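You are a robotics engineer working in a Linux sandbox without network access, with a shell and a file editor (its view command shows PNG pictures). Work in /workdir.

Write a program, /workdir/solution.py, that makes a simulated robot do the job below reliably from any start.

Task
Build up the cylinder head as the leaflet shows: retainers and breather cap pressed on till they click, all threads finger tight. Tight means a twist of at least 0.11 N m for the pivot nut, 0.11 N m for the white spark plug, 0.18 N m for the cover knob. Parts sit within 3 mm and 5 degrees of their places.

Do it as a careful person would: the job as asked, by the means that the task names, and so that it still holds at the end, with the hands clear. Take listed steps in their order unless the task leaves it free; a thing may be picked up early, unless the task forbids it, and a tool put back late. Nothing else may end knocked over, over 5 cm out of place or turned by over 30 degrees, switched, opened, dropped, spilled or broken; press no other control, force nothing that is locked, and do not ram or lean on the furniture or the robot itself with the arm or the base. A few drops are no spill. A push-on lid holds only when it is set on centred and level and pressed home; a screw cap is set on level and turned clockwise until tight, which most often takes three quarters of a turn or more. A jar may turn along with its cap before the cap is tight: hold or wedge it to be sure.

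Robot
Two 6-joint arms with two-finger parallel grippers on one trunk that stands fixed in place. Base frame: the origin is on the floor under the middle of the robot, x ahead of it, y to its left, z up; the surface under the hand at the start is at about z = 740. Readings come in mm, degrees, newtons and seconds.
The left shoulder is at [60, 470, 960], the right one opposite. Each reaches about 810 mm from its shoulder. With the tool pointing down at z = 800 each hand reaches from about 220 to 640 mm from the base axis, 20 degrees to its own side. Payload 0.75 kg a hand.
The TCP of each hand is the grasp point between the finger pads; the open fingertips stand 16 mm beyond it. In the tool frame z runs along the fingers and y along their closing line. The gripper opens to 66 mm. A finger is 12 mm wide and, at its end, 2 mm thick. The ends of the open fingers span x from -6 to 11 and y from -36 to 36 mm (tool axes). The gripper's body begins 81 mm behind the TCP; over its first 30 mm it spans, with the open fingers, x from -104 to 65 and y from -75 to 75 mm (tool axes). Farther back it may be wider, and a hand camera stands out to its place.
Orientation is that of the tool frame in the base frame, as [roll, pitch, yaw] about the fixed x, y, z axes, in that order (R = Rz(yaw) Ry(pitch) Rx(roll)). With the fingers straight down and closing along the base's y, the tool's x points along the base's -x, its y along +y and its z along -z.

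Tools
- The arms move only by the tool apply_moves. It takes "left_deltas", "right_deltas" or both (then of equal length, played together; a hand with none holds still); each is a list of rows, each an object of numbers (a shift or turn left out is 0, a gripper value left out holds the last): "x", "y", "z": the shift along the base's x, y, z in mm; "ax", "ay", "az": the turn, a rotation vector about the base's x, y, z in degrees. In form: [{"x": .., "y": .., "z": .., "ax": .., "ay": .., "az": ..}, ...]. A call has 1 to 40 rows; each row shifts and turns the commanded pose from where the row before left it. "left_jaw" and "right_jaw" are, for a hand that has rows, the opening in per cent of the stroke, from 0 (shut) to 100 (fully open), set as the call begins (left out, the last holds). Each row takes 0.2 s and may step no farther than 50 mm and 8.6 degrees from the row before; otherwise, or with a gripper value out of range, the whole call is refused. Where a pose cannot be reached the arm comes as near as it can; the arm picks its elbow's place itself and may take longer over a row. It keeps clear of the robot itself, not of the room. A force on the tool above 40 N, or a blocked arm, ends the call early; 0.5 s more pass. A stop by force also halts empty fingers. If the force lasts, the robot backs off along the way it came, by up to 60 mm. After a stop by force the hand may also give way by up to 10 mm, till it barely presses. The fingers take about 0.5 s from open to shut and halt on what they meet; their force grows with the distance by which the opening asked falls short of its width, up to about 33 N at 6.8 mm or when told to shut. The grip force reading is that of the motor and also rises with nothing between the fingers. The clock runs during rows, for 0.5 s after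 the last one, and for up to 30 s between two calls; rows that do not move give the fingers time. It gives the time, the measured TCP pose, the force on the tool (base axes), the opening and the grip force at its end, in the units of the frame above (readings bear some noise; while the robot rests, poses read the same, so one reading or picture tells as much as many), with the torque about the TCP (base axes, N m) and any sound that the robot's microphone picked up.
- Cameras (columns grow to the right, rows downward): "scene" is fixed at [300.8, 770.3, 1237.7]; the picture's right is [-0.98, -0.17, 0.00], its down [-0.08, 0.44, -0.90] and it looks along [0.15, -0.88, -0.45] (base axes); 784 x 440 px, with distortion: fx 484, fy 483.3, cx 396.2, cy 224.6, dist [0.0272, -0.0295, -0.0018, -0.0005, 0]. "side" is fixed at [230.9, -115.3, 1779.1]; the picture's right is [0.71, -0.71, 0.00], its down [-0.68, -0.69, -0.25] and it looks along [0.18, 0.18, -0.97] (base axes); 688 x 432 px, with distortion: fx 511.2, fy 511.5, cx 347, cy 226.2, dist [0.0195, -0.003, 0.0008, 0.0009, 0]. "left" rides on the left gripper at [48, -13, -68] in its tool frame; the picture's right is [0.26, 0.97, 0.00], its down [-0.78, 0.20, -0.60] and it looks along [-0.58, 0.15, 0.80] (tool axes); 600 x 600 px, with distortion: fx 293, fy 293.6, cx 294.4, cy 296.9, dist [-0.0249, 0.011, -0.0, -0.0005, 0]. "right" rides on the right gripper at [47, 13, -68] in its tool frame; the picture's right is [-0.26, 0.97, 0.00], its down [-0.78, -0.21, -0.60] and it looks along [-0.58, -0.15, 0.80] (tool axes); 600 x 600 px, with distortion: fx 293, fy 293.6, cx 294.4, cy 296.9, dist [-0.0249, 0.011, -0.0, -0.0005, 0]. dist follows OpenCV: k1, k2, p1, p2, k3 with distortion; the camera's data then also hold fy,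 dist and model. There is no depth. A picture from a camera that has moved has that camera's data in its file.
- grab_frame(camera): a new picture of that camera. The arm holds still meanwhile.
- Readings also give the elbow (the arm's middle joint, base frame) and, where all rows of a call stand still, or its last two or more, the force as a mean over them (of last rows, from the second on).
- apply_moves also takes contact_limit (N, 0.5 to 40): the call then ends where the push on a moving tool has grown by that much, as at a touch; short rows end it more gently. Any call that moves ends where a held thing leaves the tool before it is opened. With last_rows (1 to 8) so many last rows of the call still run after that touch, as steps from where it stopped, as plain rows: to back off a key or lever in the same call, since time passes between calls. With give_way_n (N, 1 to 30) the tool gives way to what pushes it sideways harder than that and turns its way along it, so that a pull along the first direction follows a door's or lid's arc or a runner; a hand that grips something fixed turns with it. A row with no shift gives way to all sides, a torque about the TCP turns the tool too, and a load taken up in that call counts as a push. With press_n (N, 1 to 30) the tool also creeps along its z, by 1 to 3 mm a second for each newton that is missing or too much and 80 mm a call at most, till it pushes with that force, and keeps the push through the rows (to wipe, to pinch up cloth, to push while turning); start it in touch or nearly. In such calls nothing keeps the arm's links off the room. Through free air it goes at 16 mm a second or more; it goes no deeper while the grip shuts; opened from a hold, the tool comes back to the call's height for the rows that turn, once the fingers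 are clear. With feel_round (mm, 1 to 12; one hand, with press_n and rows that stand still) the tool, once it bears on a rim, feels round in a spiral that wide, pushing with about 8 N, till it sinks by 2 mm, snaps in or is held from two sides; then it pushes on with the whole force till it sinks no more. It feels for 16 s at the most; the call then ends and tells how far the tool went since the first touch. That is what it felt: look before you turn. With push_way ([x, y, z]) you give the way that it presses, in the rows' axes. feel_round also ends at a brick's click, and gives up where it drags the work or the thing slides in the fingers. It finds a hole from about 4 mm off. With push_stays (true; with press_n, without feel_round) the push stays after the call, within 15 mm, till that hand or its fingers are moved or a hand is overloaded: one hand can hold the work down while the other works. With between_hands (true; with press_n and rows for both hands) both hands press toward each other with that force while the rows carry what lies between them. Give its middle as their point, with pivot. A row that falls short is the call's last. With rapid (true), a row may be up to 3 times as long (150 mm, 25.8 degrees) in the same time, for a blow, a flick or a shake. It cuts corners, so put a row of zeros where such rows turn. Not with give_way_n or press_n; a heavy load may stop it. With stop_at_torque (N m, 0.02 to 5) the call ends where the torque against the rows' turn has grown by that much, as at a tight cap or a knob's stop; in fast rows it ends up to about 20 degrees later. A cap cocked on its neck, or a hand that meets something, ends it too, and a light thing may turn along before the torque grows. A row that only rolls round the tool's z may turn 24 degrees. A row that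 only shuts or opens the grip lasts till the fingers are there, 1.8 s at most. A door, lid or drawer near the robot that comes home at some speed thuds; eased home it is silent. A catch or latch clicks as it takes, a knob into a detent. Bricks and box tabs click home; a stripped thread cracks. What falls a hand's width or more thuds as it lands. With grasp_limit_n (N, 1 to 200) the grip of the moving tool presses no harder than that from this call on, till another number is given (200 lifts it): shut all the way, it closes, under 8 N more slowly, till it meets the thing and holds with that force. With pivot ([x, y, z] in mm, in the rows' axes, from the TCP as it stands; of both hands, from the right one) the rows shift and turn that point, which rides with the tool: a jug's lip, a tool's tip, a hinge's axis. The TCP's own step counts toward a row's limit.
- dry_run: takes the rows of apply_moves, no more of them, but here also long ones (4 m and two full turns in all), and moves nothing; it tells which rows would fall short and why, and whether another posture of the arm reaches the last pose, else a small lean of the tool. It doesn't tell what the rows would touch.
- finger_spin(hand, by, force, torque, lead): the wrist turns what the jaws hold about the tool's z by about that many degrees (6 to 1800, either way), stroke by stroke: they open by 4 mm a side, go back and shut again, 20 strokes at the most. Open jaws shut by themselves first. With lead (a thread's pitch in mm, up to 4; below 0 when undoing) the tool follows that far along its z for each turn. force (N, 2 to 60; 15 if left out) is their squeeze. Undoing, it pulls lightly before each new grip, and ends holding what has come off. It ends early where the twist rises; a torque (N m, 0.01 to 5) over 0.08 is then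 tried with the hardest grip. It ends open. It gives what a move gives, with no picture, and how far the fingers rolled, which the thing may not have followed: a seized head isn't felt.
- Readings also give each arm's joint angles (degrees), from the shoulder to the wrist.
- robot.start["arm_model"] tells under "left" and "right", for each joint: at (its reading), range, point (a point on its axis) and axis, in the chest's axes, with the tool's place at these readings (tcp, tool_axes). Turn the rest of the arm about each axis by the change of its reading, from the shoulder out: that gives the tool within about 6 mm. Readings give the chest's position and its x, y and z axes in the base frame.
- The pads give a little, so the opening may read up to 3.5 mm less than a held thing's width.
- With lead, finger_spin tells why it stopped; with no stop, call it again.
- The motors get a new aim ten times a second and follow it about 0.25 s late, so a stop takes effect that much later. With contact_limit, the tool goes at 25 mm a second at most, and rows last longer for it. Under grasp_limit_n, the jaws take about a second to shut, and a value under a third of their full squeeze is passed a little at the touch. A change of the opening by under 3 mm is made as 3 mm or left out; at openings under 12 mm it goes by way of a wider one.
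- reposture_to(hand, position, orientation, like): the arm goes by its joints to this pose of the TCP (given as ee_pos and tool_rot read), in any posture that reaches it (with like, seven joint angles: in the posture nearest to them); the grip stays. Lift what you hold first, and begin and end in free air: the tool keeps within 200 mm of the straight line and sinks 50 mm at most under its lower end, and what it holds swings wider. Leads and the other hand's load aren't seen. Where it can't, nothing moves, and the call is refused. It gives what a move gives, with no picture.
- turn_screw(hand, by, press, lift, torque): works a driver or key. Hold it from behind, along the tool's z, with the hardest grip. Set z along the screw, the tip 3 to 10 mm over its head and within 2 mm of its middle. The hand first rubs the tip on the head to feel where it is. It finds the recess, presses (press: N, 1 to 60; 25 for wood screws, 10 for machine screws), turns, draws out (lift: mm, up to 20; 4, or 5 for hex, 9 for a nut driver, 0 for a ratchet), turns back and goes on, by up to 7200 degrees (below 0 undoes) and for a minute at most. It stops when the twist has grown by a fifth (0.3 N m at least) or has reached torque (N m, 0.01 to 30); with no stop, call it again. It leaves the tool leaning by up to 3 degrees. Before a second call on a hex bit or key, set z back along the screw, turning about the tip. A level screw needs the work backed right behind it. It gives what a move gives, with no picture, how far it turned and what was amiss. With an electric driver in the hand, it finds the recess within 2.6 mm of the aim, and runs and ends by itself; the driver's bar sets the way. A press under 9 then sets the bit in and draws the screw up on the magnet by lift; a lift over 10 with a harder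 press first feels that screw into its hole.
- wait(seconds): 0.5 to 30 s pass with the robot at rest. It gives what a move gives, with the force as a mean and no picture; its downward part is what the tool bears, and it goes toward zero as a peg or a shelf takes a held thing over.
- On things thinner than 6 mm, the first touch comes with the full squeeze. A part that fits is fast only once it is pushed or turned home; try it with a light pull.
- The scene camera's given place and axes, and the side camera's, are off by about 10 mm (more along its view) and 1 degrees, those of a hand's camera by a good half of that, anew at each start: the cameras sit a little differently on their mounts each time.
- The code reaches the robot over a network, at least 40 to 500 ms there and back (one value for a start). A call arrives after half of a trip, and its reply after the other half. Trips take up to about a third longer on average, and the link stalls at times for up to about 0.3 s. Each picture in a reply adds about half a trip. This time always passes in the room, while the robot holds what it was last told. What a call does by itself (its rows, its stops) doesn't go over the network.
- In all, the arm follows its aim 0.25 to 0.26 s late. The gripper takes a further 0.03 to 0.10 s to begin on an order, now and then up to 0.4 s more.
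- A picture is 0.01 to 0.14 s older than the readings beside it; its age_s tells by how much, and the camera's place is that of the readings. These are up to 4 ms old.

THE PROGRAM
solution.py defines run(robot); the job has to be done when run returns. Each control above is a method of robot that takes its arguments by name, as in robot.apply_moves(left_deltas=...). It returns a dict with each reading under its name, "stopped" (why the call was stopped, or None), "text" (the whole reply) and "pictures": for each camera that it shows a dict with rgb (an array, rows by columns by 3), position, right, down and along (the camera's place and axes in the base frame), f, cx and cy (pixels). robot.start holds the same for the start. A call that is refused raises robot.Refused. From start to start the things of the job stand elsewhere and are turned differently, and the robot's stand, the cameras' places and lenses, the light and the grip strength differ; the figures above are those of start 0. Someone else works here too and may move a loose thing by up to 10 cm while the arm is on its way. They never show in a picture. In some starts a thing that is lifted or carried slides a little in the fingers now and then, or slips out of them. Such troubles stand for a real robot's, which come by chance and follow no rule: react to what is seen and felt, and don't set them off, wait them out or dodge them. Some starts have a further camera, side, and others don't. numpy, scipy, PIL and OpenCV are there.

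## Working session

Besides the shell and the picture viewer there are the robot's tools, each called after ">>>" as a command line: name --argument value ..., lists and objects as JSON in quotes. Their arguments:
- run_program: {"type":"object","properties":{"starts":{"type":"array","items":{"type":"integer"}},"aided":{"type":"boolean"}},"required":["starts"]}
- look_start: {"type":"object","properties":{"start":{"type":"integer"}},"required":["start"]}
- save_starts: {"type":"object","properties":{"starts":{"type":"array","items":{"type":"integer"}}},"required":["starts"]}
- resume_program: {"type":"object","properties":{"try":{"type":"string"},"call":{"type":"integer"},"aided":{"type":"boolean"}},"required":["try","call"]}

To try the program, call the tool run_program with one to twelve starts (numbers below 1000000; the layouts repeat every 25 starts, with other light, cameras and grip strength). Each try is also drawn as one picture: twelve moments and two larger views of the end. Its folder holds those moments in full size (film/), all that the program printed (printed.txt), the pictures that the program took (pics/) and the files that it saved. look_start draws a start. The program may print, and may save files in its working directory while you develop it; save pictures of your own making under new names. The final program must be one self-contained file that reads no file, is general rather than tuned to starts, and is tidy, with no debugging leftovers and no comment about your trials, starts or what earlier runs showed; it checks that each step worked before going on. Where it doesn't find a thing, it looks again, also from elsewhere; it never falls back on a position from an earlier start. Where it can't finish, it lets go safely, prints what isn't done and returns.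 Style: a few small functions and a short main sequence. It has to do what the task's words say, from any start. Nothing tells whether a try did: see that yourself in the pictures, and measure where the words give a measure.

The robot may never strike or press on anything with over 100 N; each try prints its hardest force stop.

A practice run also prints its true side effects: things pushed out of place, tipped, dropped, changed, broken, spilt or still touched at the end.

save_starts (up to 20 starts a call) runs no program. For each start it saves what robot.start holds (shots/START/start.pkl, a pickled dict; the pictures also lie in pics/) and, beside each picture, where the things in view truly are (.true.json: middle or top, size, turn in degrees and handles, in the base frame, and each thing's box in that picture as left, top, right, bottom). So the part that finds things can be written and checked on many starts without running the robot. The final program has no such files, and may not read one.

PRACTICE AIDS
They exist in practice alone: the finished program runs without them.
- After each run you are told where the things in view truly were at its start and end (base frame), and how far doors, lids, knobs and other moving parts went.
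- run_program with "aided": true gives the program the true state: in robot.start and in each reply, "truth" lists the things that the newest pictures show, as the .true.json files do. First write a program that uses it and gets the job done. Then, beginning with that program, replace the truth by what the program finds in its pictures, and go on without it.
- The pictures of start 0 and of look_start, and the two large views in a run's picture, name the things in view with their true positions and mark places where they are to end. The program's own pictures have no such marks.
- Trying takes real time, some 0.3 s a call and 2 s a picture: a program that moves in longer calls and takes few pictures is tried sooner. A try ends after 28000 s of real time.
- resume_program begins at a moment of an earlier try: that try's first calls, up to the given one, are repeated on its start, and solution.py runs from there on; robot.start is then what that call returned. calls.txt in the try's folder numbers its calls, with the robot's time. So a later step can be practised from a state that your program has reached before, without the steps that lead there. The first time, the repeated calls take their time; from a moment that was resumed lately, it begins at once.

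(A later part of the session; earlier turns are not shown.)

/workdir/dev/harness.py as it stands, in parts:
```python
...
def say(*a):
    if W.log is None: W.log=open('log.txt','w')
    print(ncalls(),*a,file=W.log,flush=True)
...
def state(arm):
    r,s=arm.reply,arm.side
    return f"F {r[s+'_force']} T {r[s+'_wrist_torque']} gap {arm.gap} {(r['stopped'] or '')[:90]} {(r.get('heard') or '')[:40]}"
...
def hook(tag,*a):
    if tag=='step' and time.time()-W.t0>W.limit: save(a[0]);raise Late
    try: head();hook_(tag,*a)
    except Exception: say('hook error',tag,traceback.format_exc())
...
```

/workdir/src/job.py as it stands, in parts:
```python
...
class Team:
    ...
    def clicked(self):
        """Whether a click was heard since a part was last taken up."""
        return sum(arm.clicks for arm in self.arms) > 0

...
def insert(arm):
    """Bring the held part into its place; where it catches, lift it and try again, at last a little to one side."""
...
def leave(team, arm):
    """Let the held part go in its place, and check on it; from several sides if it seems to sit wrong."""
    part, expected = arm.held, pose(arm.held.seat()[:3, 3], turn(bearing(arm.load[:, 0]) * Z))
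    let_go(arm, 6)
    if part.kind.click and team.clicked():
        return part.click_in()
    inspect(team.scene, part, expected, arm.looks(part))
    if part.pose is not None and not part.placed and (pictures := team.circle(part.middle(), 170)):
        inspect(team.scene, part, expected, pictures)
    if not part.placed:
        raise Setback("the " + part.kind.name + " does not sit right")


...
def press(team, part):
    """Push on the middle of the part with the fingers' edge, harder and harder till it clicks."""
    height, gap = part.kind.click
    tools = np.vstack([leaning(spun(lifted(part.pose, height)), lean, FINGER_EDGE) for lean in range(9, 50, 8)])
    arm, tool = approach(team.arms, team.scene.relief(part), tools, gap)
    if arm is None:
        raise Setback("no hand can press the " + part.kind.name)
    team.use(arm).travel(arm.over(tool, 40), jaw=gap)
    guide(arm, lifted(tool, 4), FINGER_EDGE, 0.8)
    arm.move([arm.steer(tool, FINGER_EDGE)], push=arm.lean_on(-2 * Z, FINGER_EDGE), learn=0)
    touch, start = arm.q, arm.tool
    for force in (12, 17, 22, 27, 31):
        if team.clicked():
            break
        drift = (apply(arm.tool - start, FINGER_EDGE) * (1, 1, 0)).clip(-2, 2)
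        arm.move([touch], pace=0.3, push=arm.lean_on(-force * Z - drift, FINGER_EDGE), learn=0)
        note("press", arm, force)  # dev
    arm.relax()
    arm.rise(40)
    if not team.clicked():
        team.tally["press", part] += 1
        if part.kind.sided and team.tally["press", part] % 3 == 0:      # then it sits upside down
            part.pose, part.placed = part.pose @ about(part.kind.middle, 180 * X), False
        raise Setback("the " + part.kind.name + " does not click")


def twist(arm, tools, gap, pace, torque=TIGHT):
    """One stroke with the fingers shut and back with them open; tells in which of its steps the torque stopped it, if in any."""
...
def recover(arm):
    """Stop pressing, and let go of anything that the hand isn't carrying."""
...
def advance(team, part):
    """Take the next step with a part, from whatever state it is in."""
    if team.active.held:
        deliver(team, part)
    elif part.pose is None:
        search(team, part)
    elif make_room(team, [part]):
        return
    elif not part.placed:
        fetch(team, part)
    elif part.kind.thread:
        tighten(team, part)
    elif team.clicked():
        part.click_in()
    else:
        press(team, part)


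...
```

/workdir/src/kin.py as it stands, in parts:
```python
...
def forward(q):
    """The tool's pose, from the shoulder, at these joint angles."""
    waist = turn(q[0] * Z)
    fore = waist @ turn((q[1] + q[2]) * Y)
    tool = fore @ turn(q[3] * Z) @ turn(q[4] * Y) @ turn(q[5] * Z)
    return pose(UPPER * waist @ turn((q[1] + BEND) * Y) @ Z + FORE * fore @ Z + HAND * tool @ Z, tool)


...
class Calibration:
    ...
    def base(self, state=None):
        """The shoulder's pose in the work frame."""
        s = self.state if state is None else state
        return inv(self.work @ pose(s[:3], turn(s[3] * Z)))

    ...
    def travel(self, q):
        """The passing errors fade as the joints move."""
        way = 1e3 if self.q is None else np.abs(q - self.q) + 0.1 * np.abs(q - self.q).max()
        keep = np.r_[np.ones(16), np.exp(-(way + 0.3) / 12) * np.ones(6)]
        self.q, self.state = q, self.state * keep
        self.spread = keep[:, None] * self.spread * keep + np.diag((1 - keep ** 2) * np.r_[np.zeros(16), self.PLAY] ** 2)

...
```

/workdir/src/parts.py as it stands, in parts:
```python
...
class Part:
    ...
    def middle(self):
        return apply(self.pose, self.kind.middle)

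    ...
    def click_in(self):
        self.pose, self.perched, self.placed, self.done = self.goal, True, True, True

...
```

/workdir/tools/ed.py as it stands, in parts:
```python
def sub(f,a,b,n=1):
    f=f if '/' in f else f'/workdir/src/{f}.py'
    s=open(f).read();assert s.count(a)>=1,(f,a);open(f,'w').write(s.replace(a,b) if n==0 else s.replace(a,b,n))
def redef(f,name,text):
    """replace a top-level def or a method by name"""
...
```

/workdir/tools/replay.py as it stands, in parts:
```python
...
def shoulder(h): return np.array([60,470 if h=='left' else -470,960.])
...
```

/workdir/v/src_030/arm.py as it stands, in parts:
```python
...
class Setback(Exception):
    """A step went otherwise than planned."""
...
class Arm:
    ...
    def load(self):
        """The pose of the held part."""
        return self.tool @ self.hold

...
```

```bash
cd /workdir && python3 - <<'E'
import sys; sys.path.insert(0,'tools')
from ed import *
redef('job','clicked','''
    def clicks(self):
        """How many clicks were heard since a part was last taken up."""
        return sum(arm.clicks for arm in self.arms)
''')
sub('job','''    if part.kind.click and team.clicked():
        return part.click_in()
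''','''    if part.kind.click and team.clicks() > 0:
        return part.settle_in()
''')
sub('job','''    """Push on the middle of the part with the fingers' edge, harder and harder till it clicks."""
    height, gap = part.kind.click
''','''    """Push on the middle of the part with the fingers' edge, harder and harder till it clicks; one that has clicked gets a firm push."""
    (height, gap), clicks = part.kind.click, max(team.clicks(), 0)
''')
sub('job','''        if team.clicked():
            break
        drift''','''        if team.clicks() > clicks or (clicks and force > 22):
            break
        drift''')
sub('job','''    if not team.clicked():
        team.tally["press", part] += 1''','''    if team.clicks() < 1:
        team.tally["press", part] += 1''')
sub('job','''        raise Setback("the " + part.kind.name + " does not click")
''','''        raise Setback("the " + part.kind.name + " does not click")
    part.settle_in()
    part.done = True
''')
sub('job','''    elif team.clicked():
        part.click_in()
''','')
redef('parts','click_in','''
    def settle_in(self):
        self.pose, self.perched, self.placed = self.goal, True, True
''')
E
grep -n "clicked\|click_in\|clicks" src/*.py; sed -n '/^def press/,/^def twist/p' src/job.py
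```

```text
src/arm.py:67:        self.held, self.parked, self.clicks, self.whim, self.sight = None, False, 0, np.zeros(6), 1
src/arm.py:87:        self.clicks += heard.count("snap") + heard.count("click") - heard.count("pop")
src/job.py:55:    def clicks(self):
src/job.py:56:        """How many clicks were heard since a part was last taken up."""
src/job.py:57:        return sum(arm.clicks for arm in self.arms)
src/job.py:169:    arm.clicks = arm.mate.clicks = 0
src/job.py:246:    while height > 1.2 and arm.clicks < 1 and angle(arm.load[:3, 2], rest[:3, 2]) < 15:
src/job.py:253:    return arm.clicks > 0 or (height < min(mouth, enough) and aside < 3 + 3 * kind.slender)
src/job.py:319:    if part.kind.click and team.clicks() > 0:
src/job.py:400:    """Push on the middle of the part with the fingers' edge, harder and harder till it clicks; one that has clicked gets a firm push."""
src/job.py:401:    (height, gap), clicks = part.kind.click, max(team.clicks(), 0)
src/job.py:411:        if team.clicks() > clicks or (clicks and force > 22):
src/job.py:418:    if team.clicks() < 1:
def press(team, part):
    """Push on the middle of the part with the fingers' edge, harder and harder till it clicks; one that has clicked gets a firm push."""
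    (height, gap), clicks = part.kind.click, max(team.clicks(), 0)
    tools = np.vstack([leaning(spun(lifted(part.pose, height)), lean, FINGER_EDGE) for lean in range(9, 50, 8)])
    arm, tool = approach(team.arms, team.scene.relief(part), tools, gap)
    if arm is None:
        raise Setback("no hand can press the " + part.kind.name)
    team.use(arm).travel(arm.over(tool, 40), jaw=gap)
    guide(arm, lifted(tool, 4), FINGER_EDGE, 0.8)
    arm.move([arm.steer(tool, FINGER_EDGE)], push=arm.lean_on(-2 * Z, FINGER_EDGE), learn=0)
    touch, start = arm.q, arm.tool
    for force in (12, 17, 22, 27, 31):
        if team.clicks() > clicks or (clicks and force > 22):
            break
        drift = (apply(arm.tool - start, FINGER_EDGE) * (1, 1, 0)).clip(-2, 2)
        arm.move([touch], pace=0.3, push=arm.lean_on(-force * Z - drift, FINGER_EDGE), learn=0)
        note("press", arm, force)  # dev
    arm.relax()
    arm.rise(40)
    if team.clicks() < 1:
        team.tally["press", part] += 1
        if part.kind.sided and team.tally["press", part] % 3 == 0:      # then it sits upside down
            part.pose, part.placed = part.pose @ about(part.kind.middle, 180 * X), False
        raise Setback("the " + part.kind.name + " does not click")
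    part.settle_in()
    part.done = True


def twist(arm, tools, gap, pace, torque=TIGHT):
```

```bash
cd /workdir && cat > dev/config.py <<'E'
LIMIT=11
def script(team):
    parts=[p for p in team.scene.parts if p.pose is not None and not p.perched and p.kind not in (COVER,GASKET)]
    part=max(parts,key=lambda p:min(norm((p.middle()-a.cal.base()[:3,3])[:2]) for a in team.arms))
    move=Arm.move
    def logged(arm,path,*a,**k):
        move(arm,path,*a,**k)
        if len(path) and path[-1][1]>63: say('   far',arm.side,'want',np.array(path[-1]),'got',arm.q,'bias',arm.bias,state(arm))
    Arm.move=logged
    for n in range(7):
        hook('step',team,part)
        try: advance(team,part)
        except Setback as e: hook('setback',team,part,e);recover(team.active)
        if team.active.held: break
    arm=team.active;say('HELD',arm.held is not None);print('held',arm.held and arm.held.kind.name)
    for q1 in (66,68,69.5,71):
        arm.travel(np.array([10*np.sign(arm.shoulder[1]),50,40,0,40,0.])) if q1==66 else None
        arm.move([np.array([10*np.sign(arm.shoulder[1]),q1,24,0,25,0.])],learn=0)
E
cat > /tmp/cfg_test.py <<'E'
import sys; sys.path.insert(0,'/workdir/dev'); from harness import *
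print(forward(np.array([10,71,24,0,25,0.]))[:3,3], forward(np.array([10,50,40,0,40,0.]))[:3,3])
E
python3 /tmp/cfg_test.py; (export OMP_NUM_THREADS=1; timeout 200 python3 tools/stub.py 31 0 | tail -3; grep -c far /tmp/stub/x_start31/log.txt; tail -n 12 /tmp/stub/x_start31/log.txt | cut -c1-200)
```

```text
[763.1 134.6 -84.7] [710.1 125.2  18.8]
held spring retainer
71    far right want [-10.  71.  24.   0.  25.   0.] got [-10.  70.  24.  -0.  25.  -0.] bias [-0. -0. -0. -0. -0. -0.] F [0, 0, 0] T [0, 0, 0] gap 19  
7
59  confirm [128.   92.8  -3. ] tilt 49.3 yaw -179 0.00 |unseen
60    far right want [39.8 65.2 35.4 -5.6 65.7 48.7] got [39.8 65.2 35.4 -5.6 65.7 49. ] bias [-0.  -0.  -0.  -0.  -0.  -0.1] F [0, 0, 0] T [0, 0, 0] gap 33.6301928849767  
61   near 0.85 miss [0.  0.  0.1] |unseen
62    far right want [39.8 66.9 35.4 -5.3 63.6 48.8] got [39.8 66.9 35.4 -5.3 63.6 48.6] bias [-0.  -0.  -0.  -0.  -0.  -0.1] F [0, 0, 0] T [0, 0, 0] gap 33.6301928849767  
63   near 0.85 miss [0.  0.1 0.1] |unseen
65    far right want [39.8 63.6 34.2 -5.1 68.1 48.2] got [39.8 63.6 34.2 -5.1 68.1 48.1] bias [-0. -0. -0. -0. -0. -0.] F [0, 0, 0] T [0, 0, 0] gap 19  
66   gauge 0.85/1  [128.   93.8  37.1] tilt 50.1 yaw 2 dhold [ 0.  0. -0.] [0. 0. 0.] gap 19 |unseen
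66 HELD True
68    far right want [-10.  66.  24.   0.  25.   0.] got [-10.  66.  24.  -0.  25.  -0.] bias [-0. -0. -0. -0. -0. -0.] F [0, 0, 0] T [0, 0, 0] gap 19  
69    far right want [-10.  68.  24.   0.  25.   0.] got [-10.  68.  24.  -0.  25.  -0.] bias [-0. -0. -0. -0. -0. -0.] F [0, 0, 0] T [0, 0, 0] gap 19  
70    far right want [-10.   69.5  24.    0.   25.    0. ] got [-10.   69.5  24.   -0.   25.   -0. ] bias [-0. -0. -0. -0. -0. -0.] F [0, 0, 0] T [0, 0, 0] gap 19  
71    far right want [-10.  71.  24.   0.  25.   0.] got [-10.  70.  24.  -0.  25.  -0.] bias [-0. -0. -0. -0. -0. -0.] F [0, 0, 0] T [0, 0, 0] gap 19  
```

>>> run_program --starts '[181,193,188,179,187]' --aided true

```text
start 181: the program ran to its end; ended at 201 s after 72 calls; force stops 0; side effects: rocker retainer0 is still touched; rocker retainer0 does not stay where it was left; picture: runs/031_start181/film.png
truly, at the start (base frame, mm): valve spring middle [308.0, -74.0, 761.0], turned -48.0 degrees; push rod middle [535.0, 0.0, 797.0], turned -90.0 degrees; rocker arm middle [302.0, -129.0, 757.0], turned 38.0 degrees; valve spring middle [302.0, -197.0, 761.0], turned 3.0 degrees; push rod middle [535.0, 50.0, 797.0], turned -90.0 degrees; rocker arm middle [492.0, 2.0, 757.0], turned 178.0 degrees; cork gasket middle [380.0, -315.0, 760.0], turned -90.0 degrees; rocker cover middle [432.0, -504.0, 783.0], turned 125.0 degrees; spring retainer middle [380.0, -10.0, 754.0], turned -123.0 degrees; pivot nut middle [444.0, 152.0, 757.0], turned 34.0 degrees; spring retainer middle [585.0, -57.0, 750.0], turned -154.0 degrees; pivot nut middle [347.0, 173.0, 757.0], turned 26.0 degrees; white spark plug middle [594.0, -272.0, 753.0], turned -91.0 degrees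; cover knob middle [577.0, -362.0, 753.0], turned -145.0 degrees; breather cap middle [612.0, -194.0, 749.0], turned 111.0 degrees; cylinder head middle [455.0, -150.0, 824.0], turned -90.0 degrees
truly, at the end (base frame, mm): valve spring middle [287.0, -87.0, 761.0], turned -48.0 degrees; push rod middle [514.0, -16.0, 797.0], turned -90.0 degrees; rocker arm middle [281.0, -143.0, 757.0], turned 38.0 degrees; valve spring middle [281.0, -211.0, 761.0], turned 2.0 degrees; push rod middle [516.0, 35.0, 797.0], turned -90.0 degrees; rocker arm middle [472.0, -13.0, 757.0], turned 178.0 degrees; cork gasket middle [358.0, -329.0, 760.0], turned -90.0 degrees; rocker cover middle [409.0, -518.0, 783.0], turned 125.0 degrees; spring retainer middle [832.0, -610.0, 881.0], turned -160.0 degrees; pivot nut middle [425.0, 138.0, 757.0], turned 33.0 degrees; spring retainer middle [583.0, -58.0, 743.0], turned -163.0 degrees; pivot nut middle [328.0, 159.0, 757.0], turned 26.0 degrees; white spark plug middle [589.0, -273.0, 750.0], turned -32.0 degrees; cover knob middle [579.0, -368.0, 754.0], turned -64.0 degrees; breather cap middle [612.0, -194.0, 749.0], turned 111.0 degrees; blue t-shirt middle [676.0, -667.0, 790.0], its own corners (two of the hem, then the upper outer ends) [[719.0, -568.0, 746.0], [700.0, -600.0, 745.0], [636.0, -570.0, 774.0], [651.0, -570.0, 748.0]], the middle of its top edge [655.0, -725.0, 822.0], 12% lying open
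held spring retainer

start 193: the program ran to its end; ended at 106 s after 40 calls; force stops 1, the hardest at 40 N; side effects: rocker knob is still touched; picture: runs/031_start193/film.png
truly, at the start (base frame, mm): valve spring middle [356.0, 159.0, 761.0], turned -161.0 degrees; push rod middle [535.0, 150.0, 797.0], turned -90.0 degrees; rocker arm middle [381.0, 211.0, 757.0], turned 135.0 degrees; valve spring middle [410.0, 110.0, 761.0], turned -21.0 degrees; push rod middle [535.0, 200.0, 797.0], turned -90.0 degrees; rocker arm middle [599.0, 192.0, 749.0], turned -84.0 degrees; cork gasket middle [380.0, -165.0, 760.0], turned -90.0 degrees; rocker cover middle [405.0, -346.0, 783.0], turned 174.0 degrees; spring retainer middle [289.0, 15.0, 754.0], turned 50.0 degrees; pivot nut middle [429.0, 352.0, 757.0], turned -164.0 degrees; spring retainer middle [584.0, 108.0, 750.0], turned -71.0 degrees; pivot nut middle [495.0, 246.0, 757.0], turned 148.0 degrees; white spark plug middle [497.0, -218.0, 761.0], turned 156.0 degrees; cover knob middle [564.0, 24.0, 760.0], turned -29.0 degrees; breather cap middle [572.0, -183.0, 759.0], turned 150.0 degrees; cylinder head middle [455.0, 0.0, 824.0], turned -90.0 degrees
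truly, at the end (base frame, mm): valve spring middle [356.0, 159.0, 761.0], turned -161.0 degrees; push rod middle [535.0, 150.0, 797.0], turned -90.0 degrees; rocker arm middle [381.0, 211.0, 757.0], turned 135.0 degrees; valve spring middle [410.0, 110.0, 761.0], turned -21.0 degrees; push rod middle [535.0, 200.0, 797.0], turned -90.0 degrees; rocker arm middle [599.0, 192.0, 749.0], turned -84.0 degrees; cork gasket middle [380.0, -165.0, 760.0], turned -90.0 degrees; rocker cover middle [405.0, -346.0, 783.0], turned 174.0 degrees; spring retainer middle [289.0, 15.0, 754.0], turned 50.0 degrees; pivot nut middle [429.0, 352.0, 757.0], turned -164.0 degrees; spring retainer middle [584.0, 108.0, 750.0], turned -71.0 degrees; pivot nut middle [495.0, 246.0, 757.0], turned 148.0 degrees; white spark plug middle [497.0, -218.0, 761.0], turned 156.0 degrees; cover knob middle [845.0, 630.0, 971.0], turned 153.0 degrees; breather cap middle [572.0, -183.0, 759.0], turned 150.0 degrees; blue t-shirt middle [676.0, -516.0, 790.0], its own corners (two of the hem, then the upper outer ends) [[719.0, -417.0, 746.0], [701.0, -449.0, 745.0], [637.0, -419.0, 774.0], [651.0, -419.0, 748.0]], the middle of its top edge [655.0, -575.0, 822.0], 12% lying open
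held cover knob
Traceback (most recent call last):
  File "/workdir/dev/harness.py", line 93, in run
    if 'script' in C: return C['script'](team)
                             ~~~~~~~~~~~^^^^^^
  File "<string>", line 18, in script
  File "<string>", line 7, in logged
  File "/workdir/src/arm.py", line 150, in move
    raise Setback(stop)
arm.Setback: stopped in row 2 (left hand): the force on the tool passed its limit at 40 N (the readings are from after the stop); the commanded pose is now the measured one

start 188: the program ran to its end; ended at 111 s after 41 calls; force stops 0; side effects: rocker knob is still touched; picture: runs/031_start188/film.png
truly, at the start (base frame, mm): valve spring middle [301.0, 190.0, 761.0], turned -31.0 degrees; push rod middle [535.0, 200.0, 797.0], turned -90.0 degrees; rocker arm middle [319.0, 79.0, 757.0], turned -129.0 degrees; valve spring middle [481.0, 214.0, 761.0], turned -46.0 degrees; push rod middle [535.0, 250.0, 797.0], turned -90.0 degrees; rocker arm middle [459.0, 250.0, 757.0], turned -90.0 degrees; cork gasket middle [380.0, -115.0, 760.0], turned -90.0 degrees; rocker cover middle [393.0, -263.0, 783.0], turned 140.0 degrees; spring retainer middle [572.0, 192.0, 754.0], turned -140.0 degrees; pivot nut middle [353.0, 367.0, 757.0], turned -179.0 degrees; spring retainer middle [412.0, 206.0, 754.0], turned -127.0 degrees; pivot nut middle [419.0, 441.0, 747.0], turned -144.0 degrees; white spark plug middle [607.0, -124.0, 750.0], turned -27.0 degrees; cover knob middle [620.0, 83.0, 749.0], turned -6.0 degrees; breather cap middle [480.0, -165.0, 759.0], turned 167.0 degrees; cylinder head middle [455.0, 50.0, 824.0], turned -90.0 degrees
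truly, at the end (base frame, mm): valve spring middle [301.0, 190.0, 761.0], turned -31.0 degrees; push rod middle [535.0, 200.0, 797.0], turned -90.0 degrees; rocker arm middle [319.0, 79.0, 757.0], turned -129.0 degrees; valve spring middle [481.0, 214.0, 761.0], turned -46.0 degrees; push rod middle [535.0, 250.0, 797.0], turned -90.0 degrees; rocker arm middle [459.0, 250.0, 757.0], turned -90.0 degrees; cork gasket middle [380.0, -115.0, 760.0], turned -90.0 degrees; rocker cover middle [393.0, -263.0, 783.0], turned 140.0 degrees; spring retainer middle [572.0, 192.0, 754.0], turned -140.0 degrees; pivot nut middle [353.0, 367.0, 757.0], turned -179.0 degrees; spring retainer middle [412.0, 206.0, 754.0], turned -127.0 degrees; pivot nut middle [419.0, 441.0, 747.0], turned -144.0 degrees; white spark plug middle [607.0, -124.0, 750.0], turned -27.0 degrees; cover knob middle [832.0, 598.0, 877.0], turned -19.0 degrees; breather cap middle [480.0, -165.0, 759.0], turned 167.0 degrees; blue t-shirt middle [676.0, -467.0, 790.0], its own corners (two of the hem, then the upper outer ends) [[719.0, -368.0, 746.0], [700.0, -400.0, 745.0], [636.0, -370.0, 774.0], [651.0, -370.0, 748.0]], the middle of its top edge [655.0, -525.0, 822.0], 12% lying open
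held cover knob

start 179: the program ran to its end; ended at 200 s after 78 calls; force stops 0; side effects: rocker retainer1 is still touched; picture: runs/031_start179/film.png
truly, at the start (base frame, mm): valve spring middle [359.0, -83.0, 761.0], turned -116.0 degrees; push rod middle [585.0, 0.0, 797.0], turned -90.0 degrees; rocker arm middle [549.0, 68.0, 757.0], turned 162.0 degrees; valve spring middle [415.0, 68.0, 761.0], turned -159.0 degrees; push rod middle [585.0, 50.0, 797.0], turned -90.0 degrees; rocker arm middle [475.0, -33.0, 757.0], turned 89.0 degrees; cork gasket middle [430.0, -315.0, 760.0], turned -90.0 degrees; rocker cover middle [482.0, -499.0, 783.0], turned 75.0 degrees; spring retainer middle [380.0, -147.0, 754.0], turned 97.0 degrees; pivot nut middle [384.0, 175.0, 757.0], turned -26.0 degrees; spring retainer middle [615.0, 12.0, 754.0], turned 79.0 degrees; pivot nut middle [451.0, 100.0, 757.0], turned -114.0 degrees; white spark plug middle [618.0, -317.0, 761.0], turned -173.0 degrees; cover knob middle [612.0, -217.0, 762.0], turned -36.0 degrees; breather cap middle [507.0, -287.0, 760.0], turned -57.0 degrees; cylinder head middle [505.0, -150.0, 824.0], turned -90.0 degrees
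truly, at the end (base frame, mm): valve spring middle [242.0, -118.0, 761.0], turned -125.0 degrees; push rod middle [479.0, -71.0, 797.0], turned -99.0 degrees; rocker arm middle [454.0, 1.0, 757.0], turned 153.0 degrees; valve spring middle [322.0, 22.0, 761.0], turned -168.0 degrees; push rod middle [487.0, -22.0, 797.0], turned -99.0 degrees; rocker arm middle [365.0, -87.0, 757.0], turned 80.0 degrees; cork gasket middle [276.0, -358.0, 760.0], turned -99.0 degrees; rocker cover middle [300.0, -548.0, 783.0], turned 66.0 degrees; spring retainer middle [253.0, -185.0, 754.0], turned 88.0 degrees; pivot nut middle [308.0, 133.0, 757.0], turned -35.0 degrees; spring retainer middle [837.0, -606.0, 877.0], turned 64.0 degrees; pivot nut middle [362.0, 48.0, 757.0], turned -123.0 degrees; white spark plug middle [462.0, -390.0, 761.0], turned 178.0 degrees; cover knob middle [603.0, -221.0, 749.0], turned -123.0 degrees; breather cap middle [357.0, -343.0, 760.0], turned -66.0 degrees; blue t-shirt middle [726.0, -667.0, 790.0], its own corners (two of the hem, then the upper outer ends) [[769.0, -568.0, 746.0], [750.0, -600.0, 745.0], [686.0, -570.0, 774.0], [701.0, -570.0, 748.0]], the middle of its top edge [705.0, -725.0, 822.0], 12% lying open
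held spring retainer

start 187: the program ran to its end; ended at 100 s after 40 calls; force stops 0; side effects: rocker knob is still touched; picture: runs/031_start187/film.png
truly, at the start (base frame, mm): valve spring middle [326.0, -32.0, 761.0], turned -94.0 degrees; push rod middle [535.0, 0.0, 797.0], turned -90.0 degrees; rocker arm middle [459.0, 0.0, 757.0], turned -90.0 degrees; valve spring middle [330.0, 50.0, 761.0], turned -90.0 degrees; push rod middle [535.0, 50.0, 797.0], turned -90.0 degrees; rocker arm middle [473.0, 48.0, 757.0], turned -84.0 degrees; cork gasket middle [380.0, -315.0, 760.0], turned -90.0 degrees; rocker cover middle [575.0, -450.0, 783.0], turned 33.0 degrees; spring retainer middle [331.0, -192.0, 754.0], turned 111.0 degrees; pivot nut middle [488.0, 124.0, 757.0], turned -161.0 degrees; spring retainer middle [393.0, -19.0, 754.0], turned -163.0 degrees; pivot nut middle [304.0, 153.0, 757.0], turned -18.0 degrees; white spark plug middle [579.0, -330.0, 761.0], turned 165.0 degrees; cover knob middle [632.0, -127.0, 749.0], turned 154.0 degrees; breather cap middle [576.0, -292.0, 759.0], turned 36.0 degrees; cylinder head middle [455.0, -150.0, 824.0], turned -90.0 degrees
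truly, at the end (base frame, mm): valve spring middle [326.0, -32.0, 761.0], turned -94.0 degrees; push rod middle [535.0, 0.0, 797.0], turned -90.0 degrees; rocker arm middle [459.0, 0.0, 757.0], turned -90.0 degrees; valve spring middle [330.0, 50.0, 761.0], turned -90.0 degrees; push rod middle [535.0, 50.0, 797.0], turned -90.0 degrees; rocker arm middle [473.0, 48.0, 757.0], turned -84.0 degrees; cork gasket middle [380.0, -315.0, 760.0], turned -90.0 degrees; rocker cover middle [575.0, -450.0, 783.0], turned 33.0 degrees; spring retainer middle [331.0, -192.0, 754.0], turned 111.0 degrees; pivot nut middle [488.0, 124.0, 757.0], turned -161.0 degrees; spring retainer middle [393.0, -19.0, 754.0], turned -163.0 degrees; pivot nut middle [304.0, 153.0, 757.0], turned -18.0 degrees; white spark plug middle [579.0, -330.0, 761.0], turned 165.0 degrees; cover knob middle [825.0, -600.0, 862.0], turned 75.0 degrees; breather cap middle [576.0, -292.0, 759.0], turned 36.0 degrees; blue t-shirt middle [676.0, -667.0, 790.0], its own corners (two of the hem, then the upper outer ends) [[719.0, -568.0, 746.0], [700.0, -600.0, 745.0], [636.0, -570.0, 774.0], [651.0, -570.0, 748.0]], the middle of its top edge [655.0, -725.0, 822.0], 12% lying open
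held cover knob
```

```bash
cd /workdir; grep " far\|SETBACK\|plan" runs/031_start*/log.txt | cut -c1-260 | head -80; cat dev/config.py
```

```text
runs/031_start179/log.txt:63  plan retainer right cost 22 lean 0 w 20 gap 28.699790521557293 final True tilt 10
runs/031_start179/log.txt:75    far right want [-10.  66.  24.   0.  25.   0.] got [-10.   66.9  21.4   0.7  26.5  -0.7] bias [ 0.2 -0.  -0.2  0.2  0.1 -0.4] F [4.6, -0.2, 1.2] T [0.05, 0.14, -0.03] gap 19.1  
runs/031_start179/log.txt:76    far right want [-10.  68.  24.   0.  25.   0.] got [-10.   68.6  21.7   0.9  26.6  -0.9] bias [ 0.2 -0.  -0.2  0.2  0.1 -0.4] F [-21.4, 3.9, 1.5] T [0.08, -0.11, -0.03] gap 19.1  
runs/031_start179/log.txt:77    far right want [-10.   69.5  24.    0.   25.    0. ] got [-10.   68.7  23.5   0.6  25.1  -0.7] bias [ 0.2 -0.  -0.2  0.2  0.1 -0.4] F [-25.9, 4.3, 3.9] T [-0.05, -0.13, -0.03] gap 19.1  
runs/031_start179/log.txt:78    far right want [-10.  71.  24.   0.  25.   0.] got [-10.   69.3  24.9   0.3  24.6  -0.6] bias [ 0.2 -0.  -0.2  0.2  0.1 -0.4] F [-15.9, 3.4, 6.0] T [0.03, 0.11, 0.0] gap 19.1  
runs/031_start181/log.txt:57  plan retainer right cost 6 lean 0 w 20 gap 32.4 final True tilt 0
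runs/031_start181/log.txt:69    far right want [-10.  66.  24.   0.  25.   0.] got [-10.2  65.   24.7   0.4  25.2  -0.4] bias [-0.1 -0.3  0.2  0.1 -0.2 -0.3] F [-17.5, 3.4, 0.2] T [0.18, 0.16, -0.02] gap 19.7  
runs/031_start181/log.txt:70    far right want [-10.  68.  24.   0.  25.   0.] got [-10.2  66.9  24.2  -0.3  25.1  -0.1] bias [-0.1 -0.3  0.2  0.1 -0.2 -0.3] F [-7.0, -0.5, 1.9] T [0.04, 0.12, 0.08] gap 19.7  
runs/031_start181/log.txt:71    far right want [-10.   69.5  24.    0.   25.    0. ] got [-10.2  68.   25.    0.4  24.5  -0.3] bias [-0.1 -0.3  0.2  0.1 -0.2 -0.3] F [-7.8, 1.8, 3.0] T [0.04, -0.11, -0.1] gap 19.7  
runs/031_start181/log.txt:72    far right want [-10.  71.  24.   0.  25.   0.] got [-10.1  68.9  26.2  -0.5  23.7   0.3] bias [-0.1 -0.3  0.2  0.1 -0.2 -0.3] F [3.6, -1.3, 2.6] T [-0.05, 0.2, 0.04] gap 19.7  
runs/031_start187/log.txt:24  plan knob right cost 46 lean 108 w 26.0 gap 39.70619533830579 final False tilt 33
runs/031_start187/log.txt:26  plan knob right cost 46 lean 117 w 5.2 gap 17.2 final False tilt 30
runs/031_start187/log.txt:29    far right want [ 25.4  64.8  40.9  24.3  51.  -47.1] got [ 25.3  64.7  40.8  24.2  51.  -47. ] bias [-0.   0.2 -0.  -0.  -0.1 -0.1] F [-11.4, -5.6, 3.2] T [-0.06, 0.11, 0.02] gap 17.3  
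runs/031_start187/log.txt:31    far right want [ 25.3  66.7  40.8  25.8  49.  -51.2] got [ 25.3  66.3  41.2  26.   48.6 -51.8] bias [-0.   0.3 -0.2 -0.1  0.1  0.2] F [-2.7, -0.5, 3.1] T [-0.07, 0.1, 0.01] gap 17.3  
runs/031_start187/log.txt:37    far right want [-10.  66.  24.   0.  25.   0.] got [-10.2  66.3  22.7   0.4  25.7  -0. ] bias [ 0.  -0.   0.2 -0.  -0.4  0. ] F [-17.5, 2.6, -0.2] T [0.02, -0.14, -0.04] gap 4.3  
runs/031_start187/log.txt:38    far right want [-10.  68.  24.   0.  25.   0.] got [-10.1  67.7  23.7   0.2  25.5   0. ] bias [ 0.  -0.   0.2 -0.  -0.4  0. ] F [1.0, -0.9, 2.4] T [0.05, 0.16, 0.0] gap 4.3  
runs/031_start187/log.txt:39    far right want [-10.   69.5  24.    0.   25.    0. ] got [-10.1  68.8  24.6   0.2  24.7  -0.3] bias [ 0.  -0.   0.2 -0.  -0.4  0. ] F [1.3, -0.7, 3.1] T [0.08, 0.16, -0.05] gap 4.3  
runs/031_start187/log.txt:40    far right want [-10.  71.  24.   0.  25.   0.] got [-10.   70.4  24.5  -0.6  24.8   0.7] bias [ 0.  -0.   0.2 -0.  -0.4  0. ] F [-18.3, 2.8, 1.4] T [-0.07, -0.08, -0.01] gap 4.3  
runs/031_start188/log.txt:24  plan knob left cost 50 lean -117 w 5.2 gap 17.2 final False tilt 39
runs/031_start188/log.txt:30    far left want [-27.1  64.4  50.5 -42.1  37.7 -92.1] got [-27.1  64.   51.3 -42.3  37.6 -91.9] bias [ 0.   0.5 -0.3 -0.  -0.1 -0. ] F [-11.4, 5.5, 4.3] T [0.07, 0.09, -0.11] gap 16.9  
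runs/031_start188/log.txt:32    far left want [-27.1  64.   51.8 -43.7  36.5 -90.2] got [-27.1  64.1  51.5 -44.   36.5 -89.8] bias [ 0.   0.4 -0.2  0.1 -0.1 -0.2] F [1.6, -0.1, 2.3] T [0.03, 0.13, -0.05] gap 16.9  
runs/031_start188/log.txt:38    far left want [10. 66. 24.  0. 25.  0.] got [10.1 66.1 23.1  0.1 25.8 -0.1] bias [-0.1  0.2 -0.5  0.  -0.1 -0.3] F [-17.5, -2.1, 1.2] T [-0.13, 0.13, 0.01] gap 4.5  
runs/031_start188/log.txt:39    far left want [10. 68. 24.  0. 25.  0.] got [10.1 67.9 23.5 -0.7 25.3  0.3] bias [-0.1  0.2 -0.5  0.  -0.1 -0.3] F [-7.7, -1.2, 1.8] T [-0.02, -0.14, 0.06] gap 4.5  
runs/031_start188/log.txt:40    far left want [10.  69.5 24.   0.  25.   0. ] got [10.1 69.5 23.7  0.1 25.6 -0.3] bias [-0.1  0.2 -0.5  0.  -0.1 -0.3] F [-8.9, -0.6, 3.1] T [0.01, 0.06, -0.05] gap 4.5  
runs/031_start188/log.txt:41    far left want [10. 71. 24.  0. 25.  0.] got [10.  70.3 24.6 -0.1 24.9 -0.3] bias [-0.1  0.2 -0.5  0.  -0.1 -0.3] F [-7.1, -2.0, 2.7] T [0.01, -0.07, 0.07] gap 4.5  
runs/031_start193/log.txt:24  plan knob left cost 64 lean -99 w 26.0 gap 41.390866038814224 final True tilt 33
runs/031_start193/log.txt:30    far left want [-34.9  66.5  41.5 -24.1  45.8 158.5] got [-34.8  66.6  41.3 -24.1  45.6 158.6] bias [-0.   0.2  0.1 -0.  -0.1 -0. ] F [-2.0, 1.3, 2.6] T [0.06, 0.09, 0.06] gap 41.0  
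runs/031_start193/log.txt:37    far left want [10. 66. 24.  0. 25.  0.] got [10.  65.1 25.5  0.1 24.9 -0.4] bias [-0.1 -0.3  0.2 -0.3 -0.2 -0.1] F [-15.3, -2.6, 0.9] T [-0.14, 0.12, 0.05] gap 26.9  
runs/031_start193/log.txt:38    far left want [10. 68. 24.  0. 25.  0.] got [10.  65.7 24.4  0.5 24.5 -0.5] bias [-0.1 -0.3  0.2 -0.3 -0.2 -0.1] F [-11.1, -1.1, 6.7] T [0.02, 0.19, -0.05] gap 26.9  
LIMIT=11
def script(team):
    parts=[p for p in team.scene.parts if p.pose is not None and not p.perched and p.kind not in (COVER,GASKET)]
    part=max(parts,key=lambda p:min(norm((p.middle()-a.cal.base()[:3,3])[:2]) for a in team.arms))
    move=Arm.move
    def logged(arm,path,*a,**k):
        move(arm,path,*a,**k)
        if len(path) and path[-1][1]>63: say('   far',arm.side,'want',np.array(path[-1]),'got',arm.q,'bias',arm.bias,state(arm))
    Arm.move=logged
    for n in range(7):
        hook('step',team,part)
        try: advance(team,part)
        except Setback as e: hook('setback',team,part,e);recover(team.active)
        if team.active.held: break
    arm=team.active;say('HELD',arm.held is not None);print('held',arm.held and arm.held.kind.name)
    for q1 in (66,68,69.5,71):
        arm.travel(np.array([10*np.sign(arm.shoulder[1]),50,40,0,40,0.])) if q1==66 else None
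        arm.move([np.array([10*np.sign(arm.shoulder[1]),q1,24,0,25,0.])],learn=0)
```

```bash
cd /workdir; sed -n 20,60p runs/031_start193/log.txt | cut -c1-260; echo; sed -n 1,66p runs/031_start181/log.txt | cut -c1-200; grep -n "LIMITS" src/*.py
```

```text
31   near 0.71 miss [0.2 0.9 0.7] |true [109.  24.  10.] err [ 0.3  1.4 -1.5] yaw 61 tilt 100
34   gauge 0.69/1 SLID [72.4 13.4 49.5] tilt 102.3 yaw 88 dhold [ 0. -0.  0.] [0. 0. 0.] gap 26.9 |true [108.  26.  43.] err [-0.4 -0.8 -1.6] yaw 59 tilt 101
34 HELD True
37    far left want [10. 66. 24.  0. 25.  0.] got [10.  65.1 25.5  0.1 24.9 -0.4] bias [-0.1 -0.3  0.2 -0.3 -0.2 -0.1] F [-15.3, -2.6, 0.9] T [-0.14, 0.12, 0.05] gap 26.9  
38    far left want [10. 68. 24.  0. 25.  0.] got [10.  65.7 24.4  0.5 24.5 -0.5] bias [-0.1 -0.3  0.2 -0.3 -0.2 -0.1] F [-11.1, -1.1, 6.7] T [0.02, 0.19, -0.05] gap 26.9  
40 Traceback (most recent call last):
  File "/workdir/dev/harness.py", line 93, in run
    if 'script' in C: return C['script'](team)
                             ~~~~~~~~~~~^^^^^^
  File "<string>", line 18, in script
  File "<string>", line 7, in logged
  File "/workdir/src/arm.py", line 150, in move
    raise Setback(stop)
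arm.Setback: stopped in row 2 (left hand): the force on the tool passed its limit at 40 N (the readings are from after the stop); the commanded pose is now the measured one


24 survey
24     spring [-147.1   77.4   21. ] tilt 180.0 yaw -66 0.54
24     spring [-153.   -45.6    0. ] tilt 0.0 yaw 164 0.46
24     retainer [-75.3 140.5  -0. ] tilt 0.0 yaw -0 0.59
24     retainer [128.1  93.2  -2.8] tilt 50.1 yaw -0 0.44
24     arm [-152.4   19.3   -0.1] tilt 0.0 yaw 128 0.73
24     arm [ 36.8 154.4  -0. ] tilt 0.0 yaw -92 0.72
24     nut [-108.3  324.2    0. ] tilt 0.0 yaw 149 0.53
24     nut [-11.3 303.1   0.1] tilt 0.0 yaw 150 0.47
24     plug [160.8 -91.2  -1.9] tilt 82.9 yaw -34 0.34
24     gasket [ -74.9 -165.6    8.1] tilt 0.0 yaw 180 0.48
24     cover [ -22.8 -355.8   -0.6] tilt 0.4 yaw -145 0.50
24     knob [  88.  -231.6    2.4] tilt 89.3 yaw -153 0.31
24     cap [168.6 -40.4  -2.1] tilt 88.6 yaw 21 0.53
24 == retainer#3 placed=False t=48 real=165 cpu=32
24   room [200] right [-24.8 -13.    0. ]
33   draw [ 15.2  18.4 139.8] roll -75.4 F [26.4, 20.2, -3.4] T [-0.17, 0.39, 0.15] gap 7.5   [-2.5 -1.7  0.2]
34   draw [ -3.8   5.4 139.6] roll -75.1 F [18.4, 13.4, -0.7] T [-0.13, 0.07, 0.08] gap 7.4   [-21.5 -14.7   0. ]
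38   drawn [-22.4 -14.5   0.1] -0.41
57 survey
57     spring [-154.3  -46.3    0.1] tilt 0.0 yaw -5 0.61
57     spring [-148.9   77.5    0. ] tilt 0.0 yaw 54 0.51
57     retainer [148.9 108.2 -10.1] tilt 0.0 yaw -0 0.53
57     retainer [-75.  140.9  -0. ] tilt 0.0 yaw -0 0.45
57     arm [ 37.2 154.6  -0. ] tilt 0.0 yaw -92 0.73
57     arm [-152.5   19.1    0. ] tilt 0.0 yaw 129 0.71
57     nut [-11.2 303.1  -0. ] tilt 0.0 yaw 37 0.46
57     nut [-108.   324.1    0.1] tilt 0.0 yaw 88 0.30
57     plug [176.9 -74.7  -1.2] tilt 86.3 yaw -32 0.24
57     gasket [ -74.9 -165.6    8. ] tilt 0.0 yaw -180 0.48
57     cover [ -22.4 -355.5    1. ] tilt 0.5 yaw -145 0.51
57     knob [ 112.2 -218.8    2.2] tilt 88.9 yaw -155 0.29
57     cap [189.8 -24.2  -1.8] tilt 89.0 yaw 21 0.44
57 == retainer#3 placed=False t=142 real=393 cpu=68
57  plan retainer right cost 6 lean 0 w 20 gap 32.4 final True tilt 0
60  confirm [-75.3 140.7   0. ] tilt 0.0 yaw -0 0.65 |true [-74. 141.   4.] err [-1.3 -0.3 -0.6] yaw -33 tilt 0
62   near 0.96 miss [0.3 1.7 3. ] |true [-74. 141.   4.] err [-1.4 -0.3 -0.6] yaw -33 tilt 0
64   near 0.95 miss [-0.6  0.2 -1.1] |true [-74. 141.   4.] err [-1.3 -0.4 -0.6] yaw -33 tilt 0
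67   gauge 0.82/1  [-75.1 139.9  36.3] tilt 0.7 yaw 44 dhold [ 0.  0. -0.] [0. 0. 0.] gap 19.7 |true [-74. 140.  41.] err [-1.1 -0.1 -1.3] yaw -33 tilt 0
67 HELD True
69    far right want [-10.  66.  24.   0.  25.   0.] got [-10.2  65.   24.7   0.4  25.2  -0.4] bias [-0.1 -0.3  0.2  0.1 -0.2 -0.3] F [-17.5, 3.4, 0.2] T [0.18, 0.16, -0.02] gap 19.7  
70    far right want [-10.  68.  24.   0.  25.   0.] got [-10.2  66.9  24.2  -0.3  25.1  -0.1] bias [-0.1 -0.3  0.2  0.1 -0.2 -0.3] F [-7.0, -0.5, 1.9] T [0.04, 0.12, 0.08] gap 19.7  
71    far right want [-10.   69.5  24.    0.   25.    0. ] got [-10.2  68.   25.    0.4  24.5  -0.3] bias [-0.1 -0.3  0.2  0.1 -0.2 -0.3] F [-7.8, 1.8, 3.0] T [0.04, -0.11, -0.1] gap 19.7  
72    far right want [-10.  71.  24.   0.  25.   0.] got [-10.1  68.9  26.2  -0.5  23.7   0.3] bias [-0.1 -0.3  0.2  0.1 -0.2 -0.3] F [3.6, -1.3, 2.6] T [-0.05, 0.2, 0.04] gap 19.7  
src/arm.py:51:    return np.r_[high[:3], q[3], np.clip(q[4] + (q - high)[1:3].sum() * (abs(q[3]) < 45), *LIMITS[4]), q[5]]
src/arm.py:190:        path = [self.q.clip(*LIMITS.T)]
src/arm.py:193:                q = least_squares(miss, path[-1], bounds=LIMITS.T, max_nfev=30).x
src/arm.py:226:        goal, points = goal.clip(*LIMITS.T), np.vstack([BODY, finger_points(self.gap if jaw is None else jaw)])
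src/kin.py:6:LIMITS = np.array([(-170, 170), (-100, 70), (16, 170), (-165, 165), (10, 121), (-170, 170)])
src/kin.py:33:    return ((LIMITS[:, 0] + margin < q) & (q < LIMITS[:, 1] - margin)).all(-1)
```

```bash
cd /workdir; python3 - <<'E'
import pickle,glob
f=sorted(glob.glob('shots/*/start.pkl'))[0]
s=pickle.load(open(f,'rb'))
print(f)
for side in ('left','right'):
    m=s['arm_model'][side]
    for k,v in m.items(): print(side,k,v)
E
tail -20 runs/031_start193/calls.txt | cut -c1-250
```

```text
shots/0/start.pkl
left at [51.05, 12.44, 0.0, 78.45, 0.0, 90.46, 50.79]
left range [[-175.0, 175.0], [-104.0, 70.0], [0.0, 0.0], [2.0, 178.0], [-175.0, 175.0], [-105.0, 126.0], [-175.0, 175.0]]
left point [[60.0, 470.0, -48.1], [60.0, 470.0, 0.0], [60.0, 470.0, 0.0], [137.2, 374.5, 280.1], [262.9, 219.0, 277.1], [325.7, 141.3, 275.5], [324.2, 143.2, 170.8]]
left axis [[0.0, 0.0, -1.0], [0.7777, 0.6286, 0.0], [0.0, 0.0, 0.0], [0.7777, 0.6286, 0.0], [-0.6286, 0.7776, 0.0154], [0.7777, 0.6286, 0.0], [0.0148, -0.0182, 0.9997]]
left slides [False, False, False, False, False, False, False]
left tcp [322.9, 144.9, 75.8]
left tool_axes [[-0.9999, 0.0036, 0.014], [0.0039, 0.9998, 0.0182], [-0.014, 0.0182, -0.9997]]
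right at [59.72, 9.42, 0.0, 70.78, 0.03, 101.1, 59.47]
right range [[-175.0, 175.0], [-104.0, 70.0], [0.0, 0.0], [2.0, 178.0], [-175.0, 175.0], [-105.0, 126.0], [-175.0, 175.0]]
right point [[60.0, -470.0, -48.0], [60.0, -470.0, 0.0], [60.0, -470.0, 0.0], [114.4, -376.8, 286.2], [213.8, -206.6, 320.2], [263.4, -121.5, 337.2], [262.2, -123.6, 232.5]]
right axis [[0.0, 0.0, 1.0], [-0.8636, 0.5042, 0.0], [0.0, 0.0, 0.0], [-0.8636, 0.5042, 0.0], [0.4969, 0.851, 0.1701], [-0.8636, 0.5041, 0.0005], [-0.012, -0.0195, -0.9997]]
right slides [False, False, False, False, False, False, False]
right tcp [261.1, -125.4, 137.5]
right tool_axes [[-0.9999, -0.0035, 0.0112], [-0.0037, 0.9998, -0.0194], [-0.0112, -0.0195, -0.9997]]
21 40.8 s apply_moves
22 40.9 s grab_frame
23 43.7 s apply_moves
24 43.8 s grab_frame
25 76.9 s apply_moves
26 84.9 s apply_moves
27 85.0 s grab_frame
28 87.9 s apply_moves
29 88.0 s grab_frame
30 89.3 s apply_moves
31 89.4 s grab_frame
32 90.9 s apply_moves
33 92.4 s apply_moves
34 92.5 s grab_frame
35 94.5 s apply_moves
36 101.3 s apply_moves
37 102.9 s apply_moves
38 103.8 s apply_moves
39 104.8 s apply_moves
40 105.5 s reposture_to
```

```bash
cd /workdir; echo LIMIT=105 > dev/config.py; cat tools/st2.sh; time sh tools/st2.sh 25 0.05 31 0.1 2>&1 | tail -30 | cut -c1-220
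```

```text
export OMP_NUM_THREADS=1 OPENBLAS_NUM_THREADS=1; cd /workdir
(timeout 550 python3 tools/stub.py $1 $2 > v/a.txt 2>&1 & timeout 550 python3 tools/stub.py $3 $4 > v/b.txt 2>&1; wait)
tail -n 8 v/a.txt; tail -n 8 v/b.txt
for s in $1 $3; do echo "-- $s"; grep -A8 "hook error\|Traceback" /tmp/stub/x_start$s/log.txt | tail -n 20; grep "SETBACK" /tmp/stub/x_start$s/log.txt | sed 's/ F \[.*//; s/^[0-9]* !! SETBACK//' | sort | uniq -c; done
not done []
1459 END t=2418 real=119 not done: []
not done []
1047 END t=1881 real=119 not done: []
-- 25
      1  arm the rocker arm does not lie as was thought
      1  cap the fingers did not close on the breather cap
      1  gasket the gasket does not sit right
      1  knob the fingers have slid off
      1  nut the pivot nut is not tight yet
      1  plug the force on the tool passed its limit
-- 31
      1  arm the fingers did not close on the rocker arm
      1  arm the force on the tool passed its limit
      1  arm the rocker arm does not lie as was thought
      2  gasket the force on the tool passed its limit
      1  gasket the gasket does not sit right
      1  knob the cover knob is not under the hand
      1  knob the force on the tool passed its limit
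      1  nut the fingers have slid off
      1  nut the force on the tool passed its limit
      2  nut the pivot nut is not tight yet
      1  retainer the fingers did not close on the spring retainer
      2  retainer the force on the tool passed its limit
      1  retainer the spring retainer does not lie as was thought
      1  rod the force on the tool passed its limit
      1  rod the push rod does not lie as was thought
real	2m0.594s
user	3m51.136s
sys	0m5.550s
```

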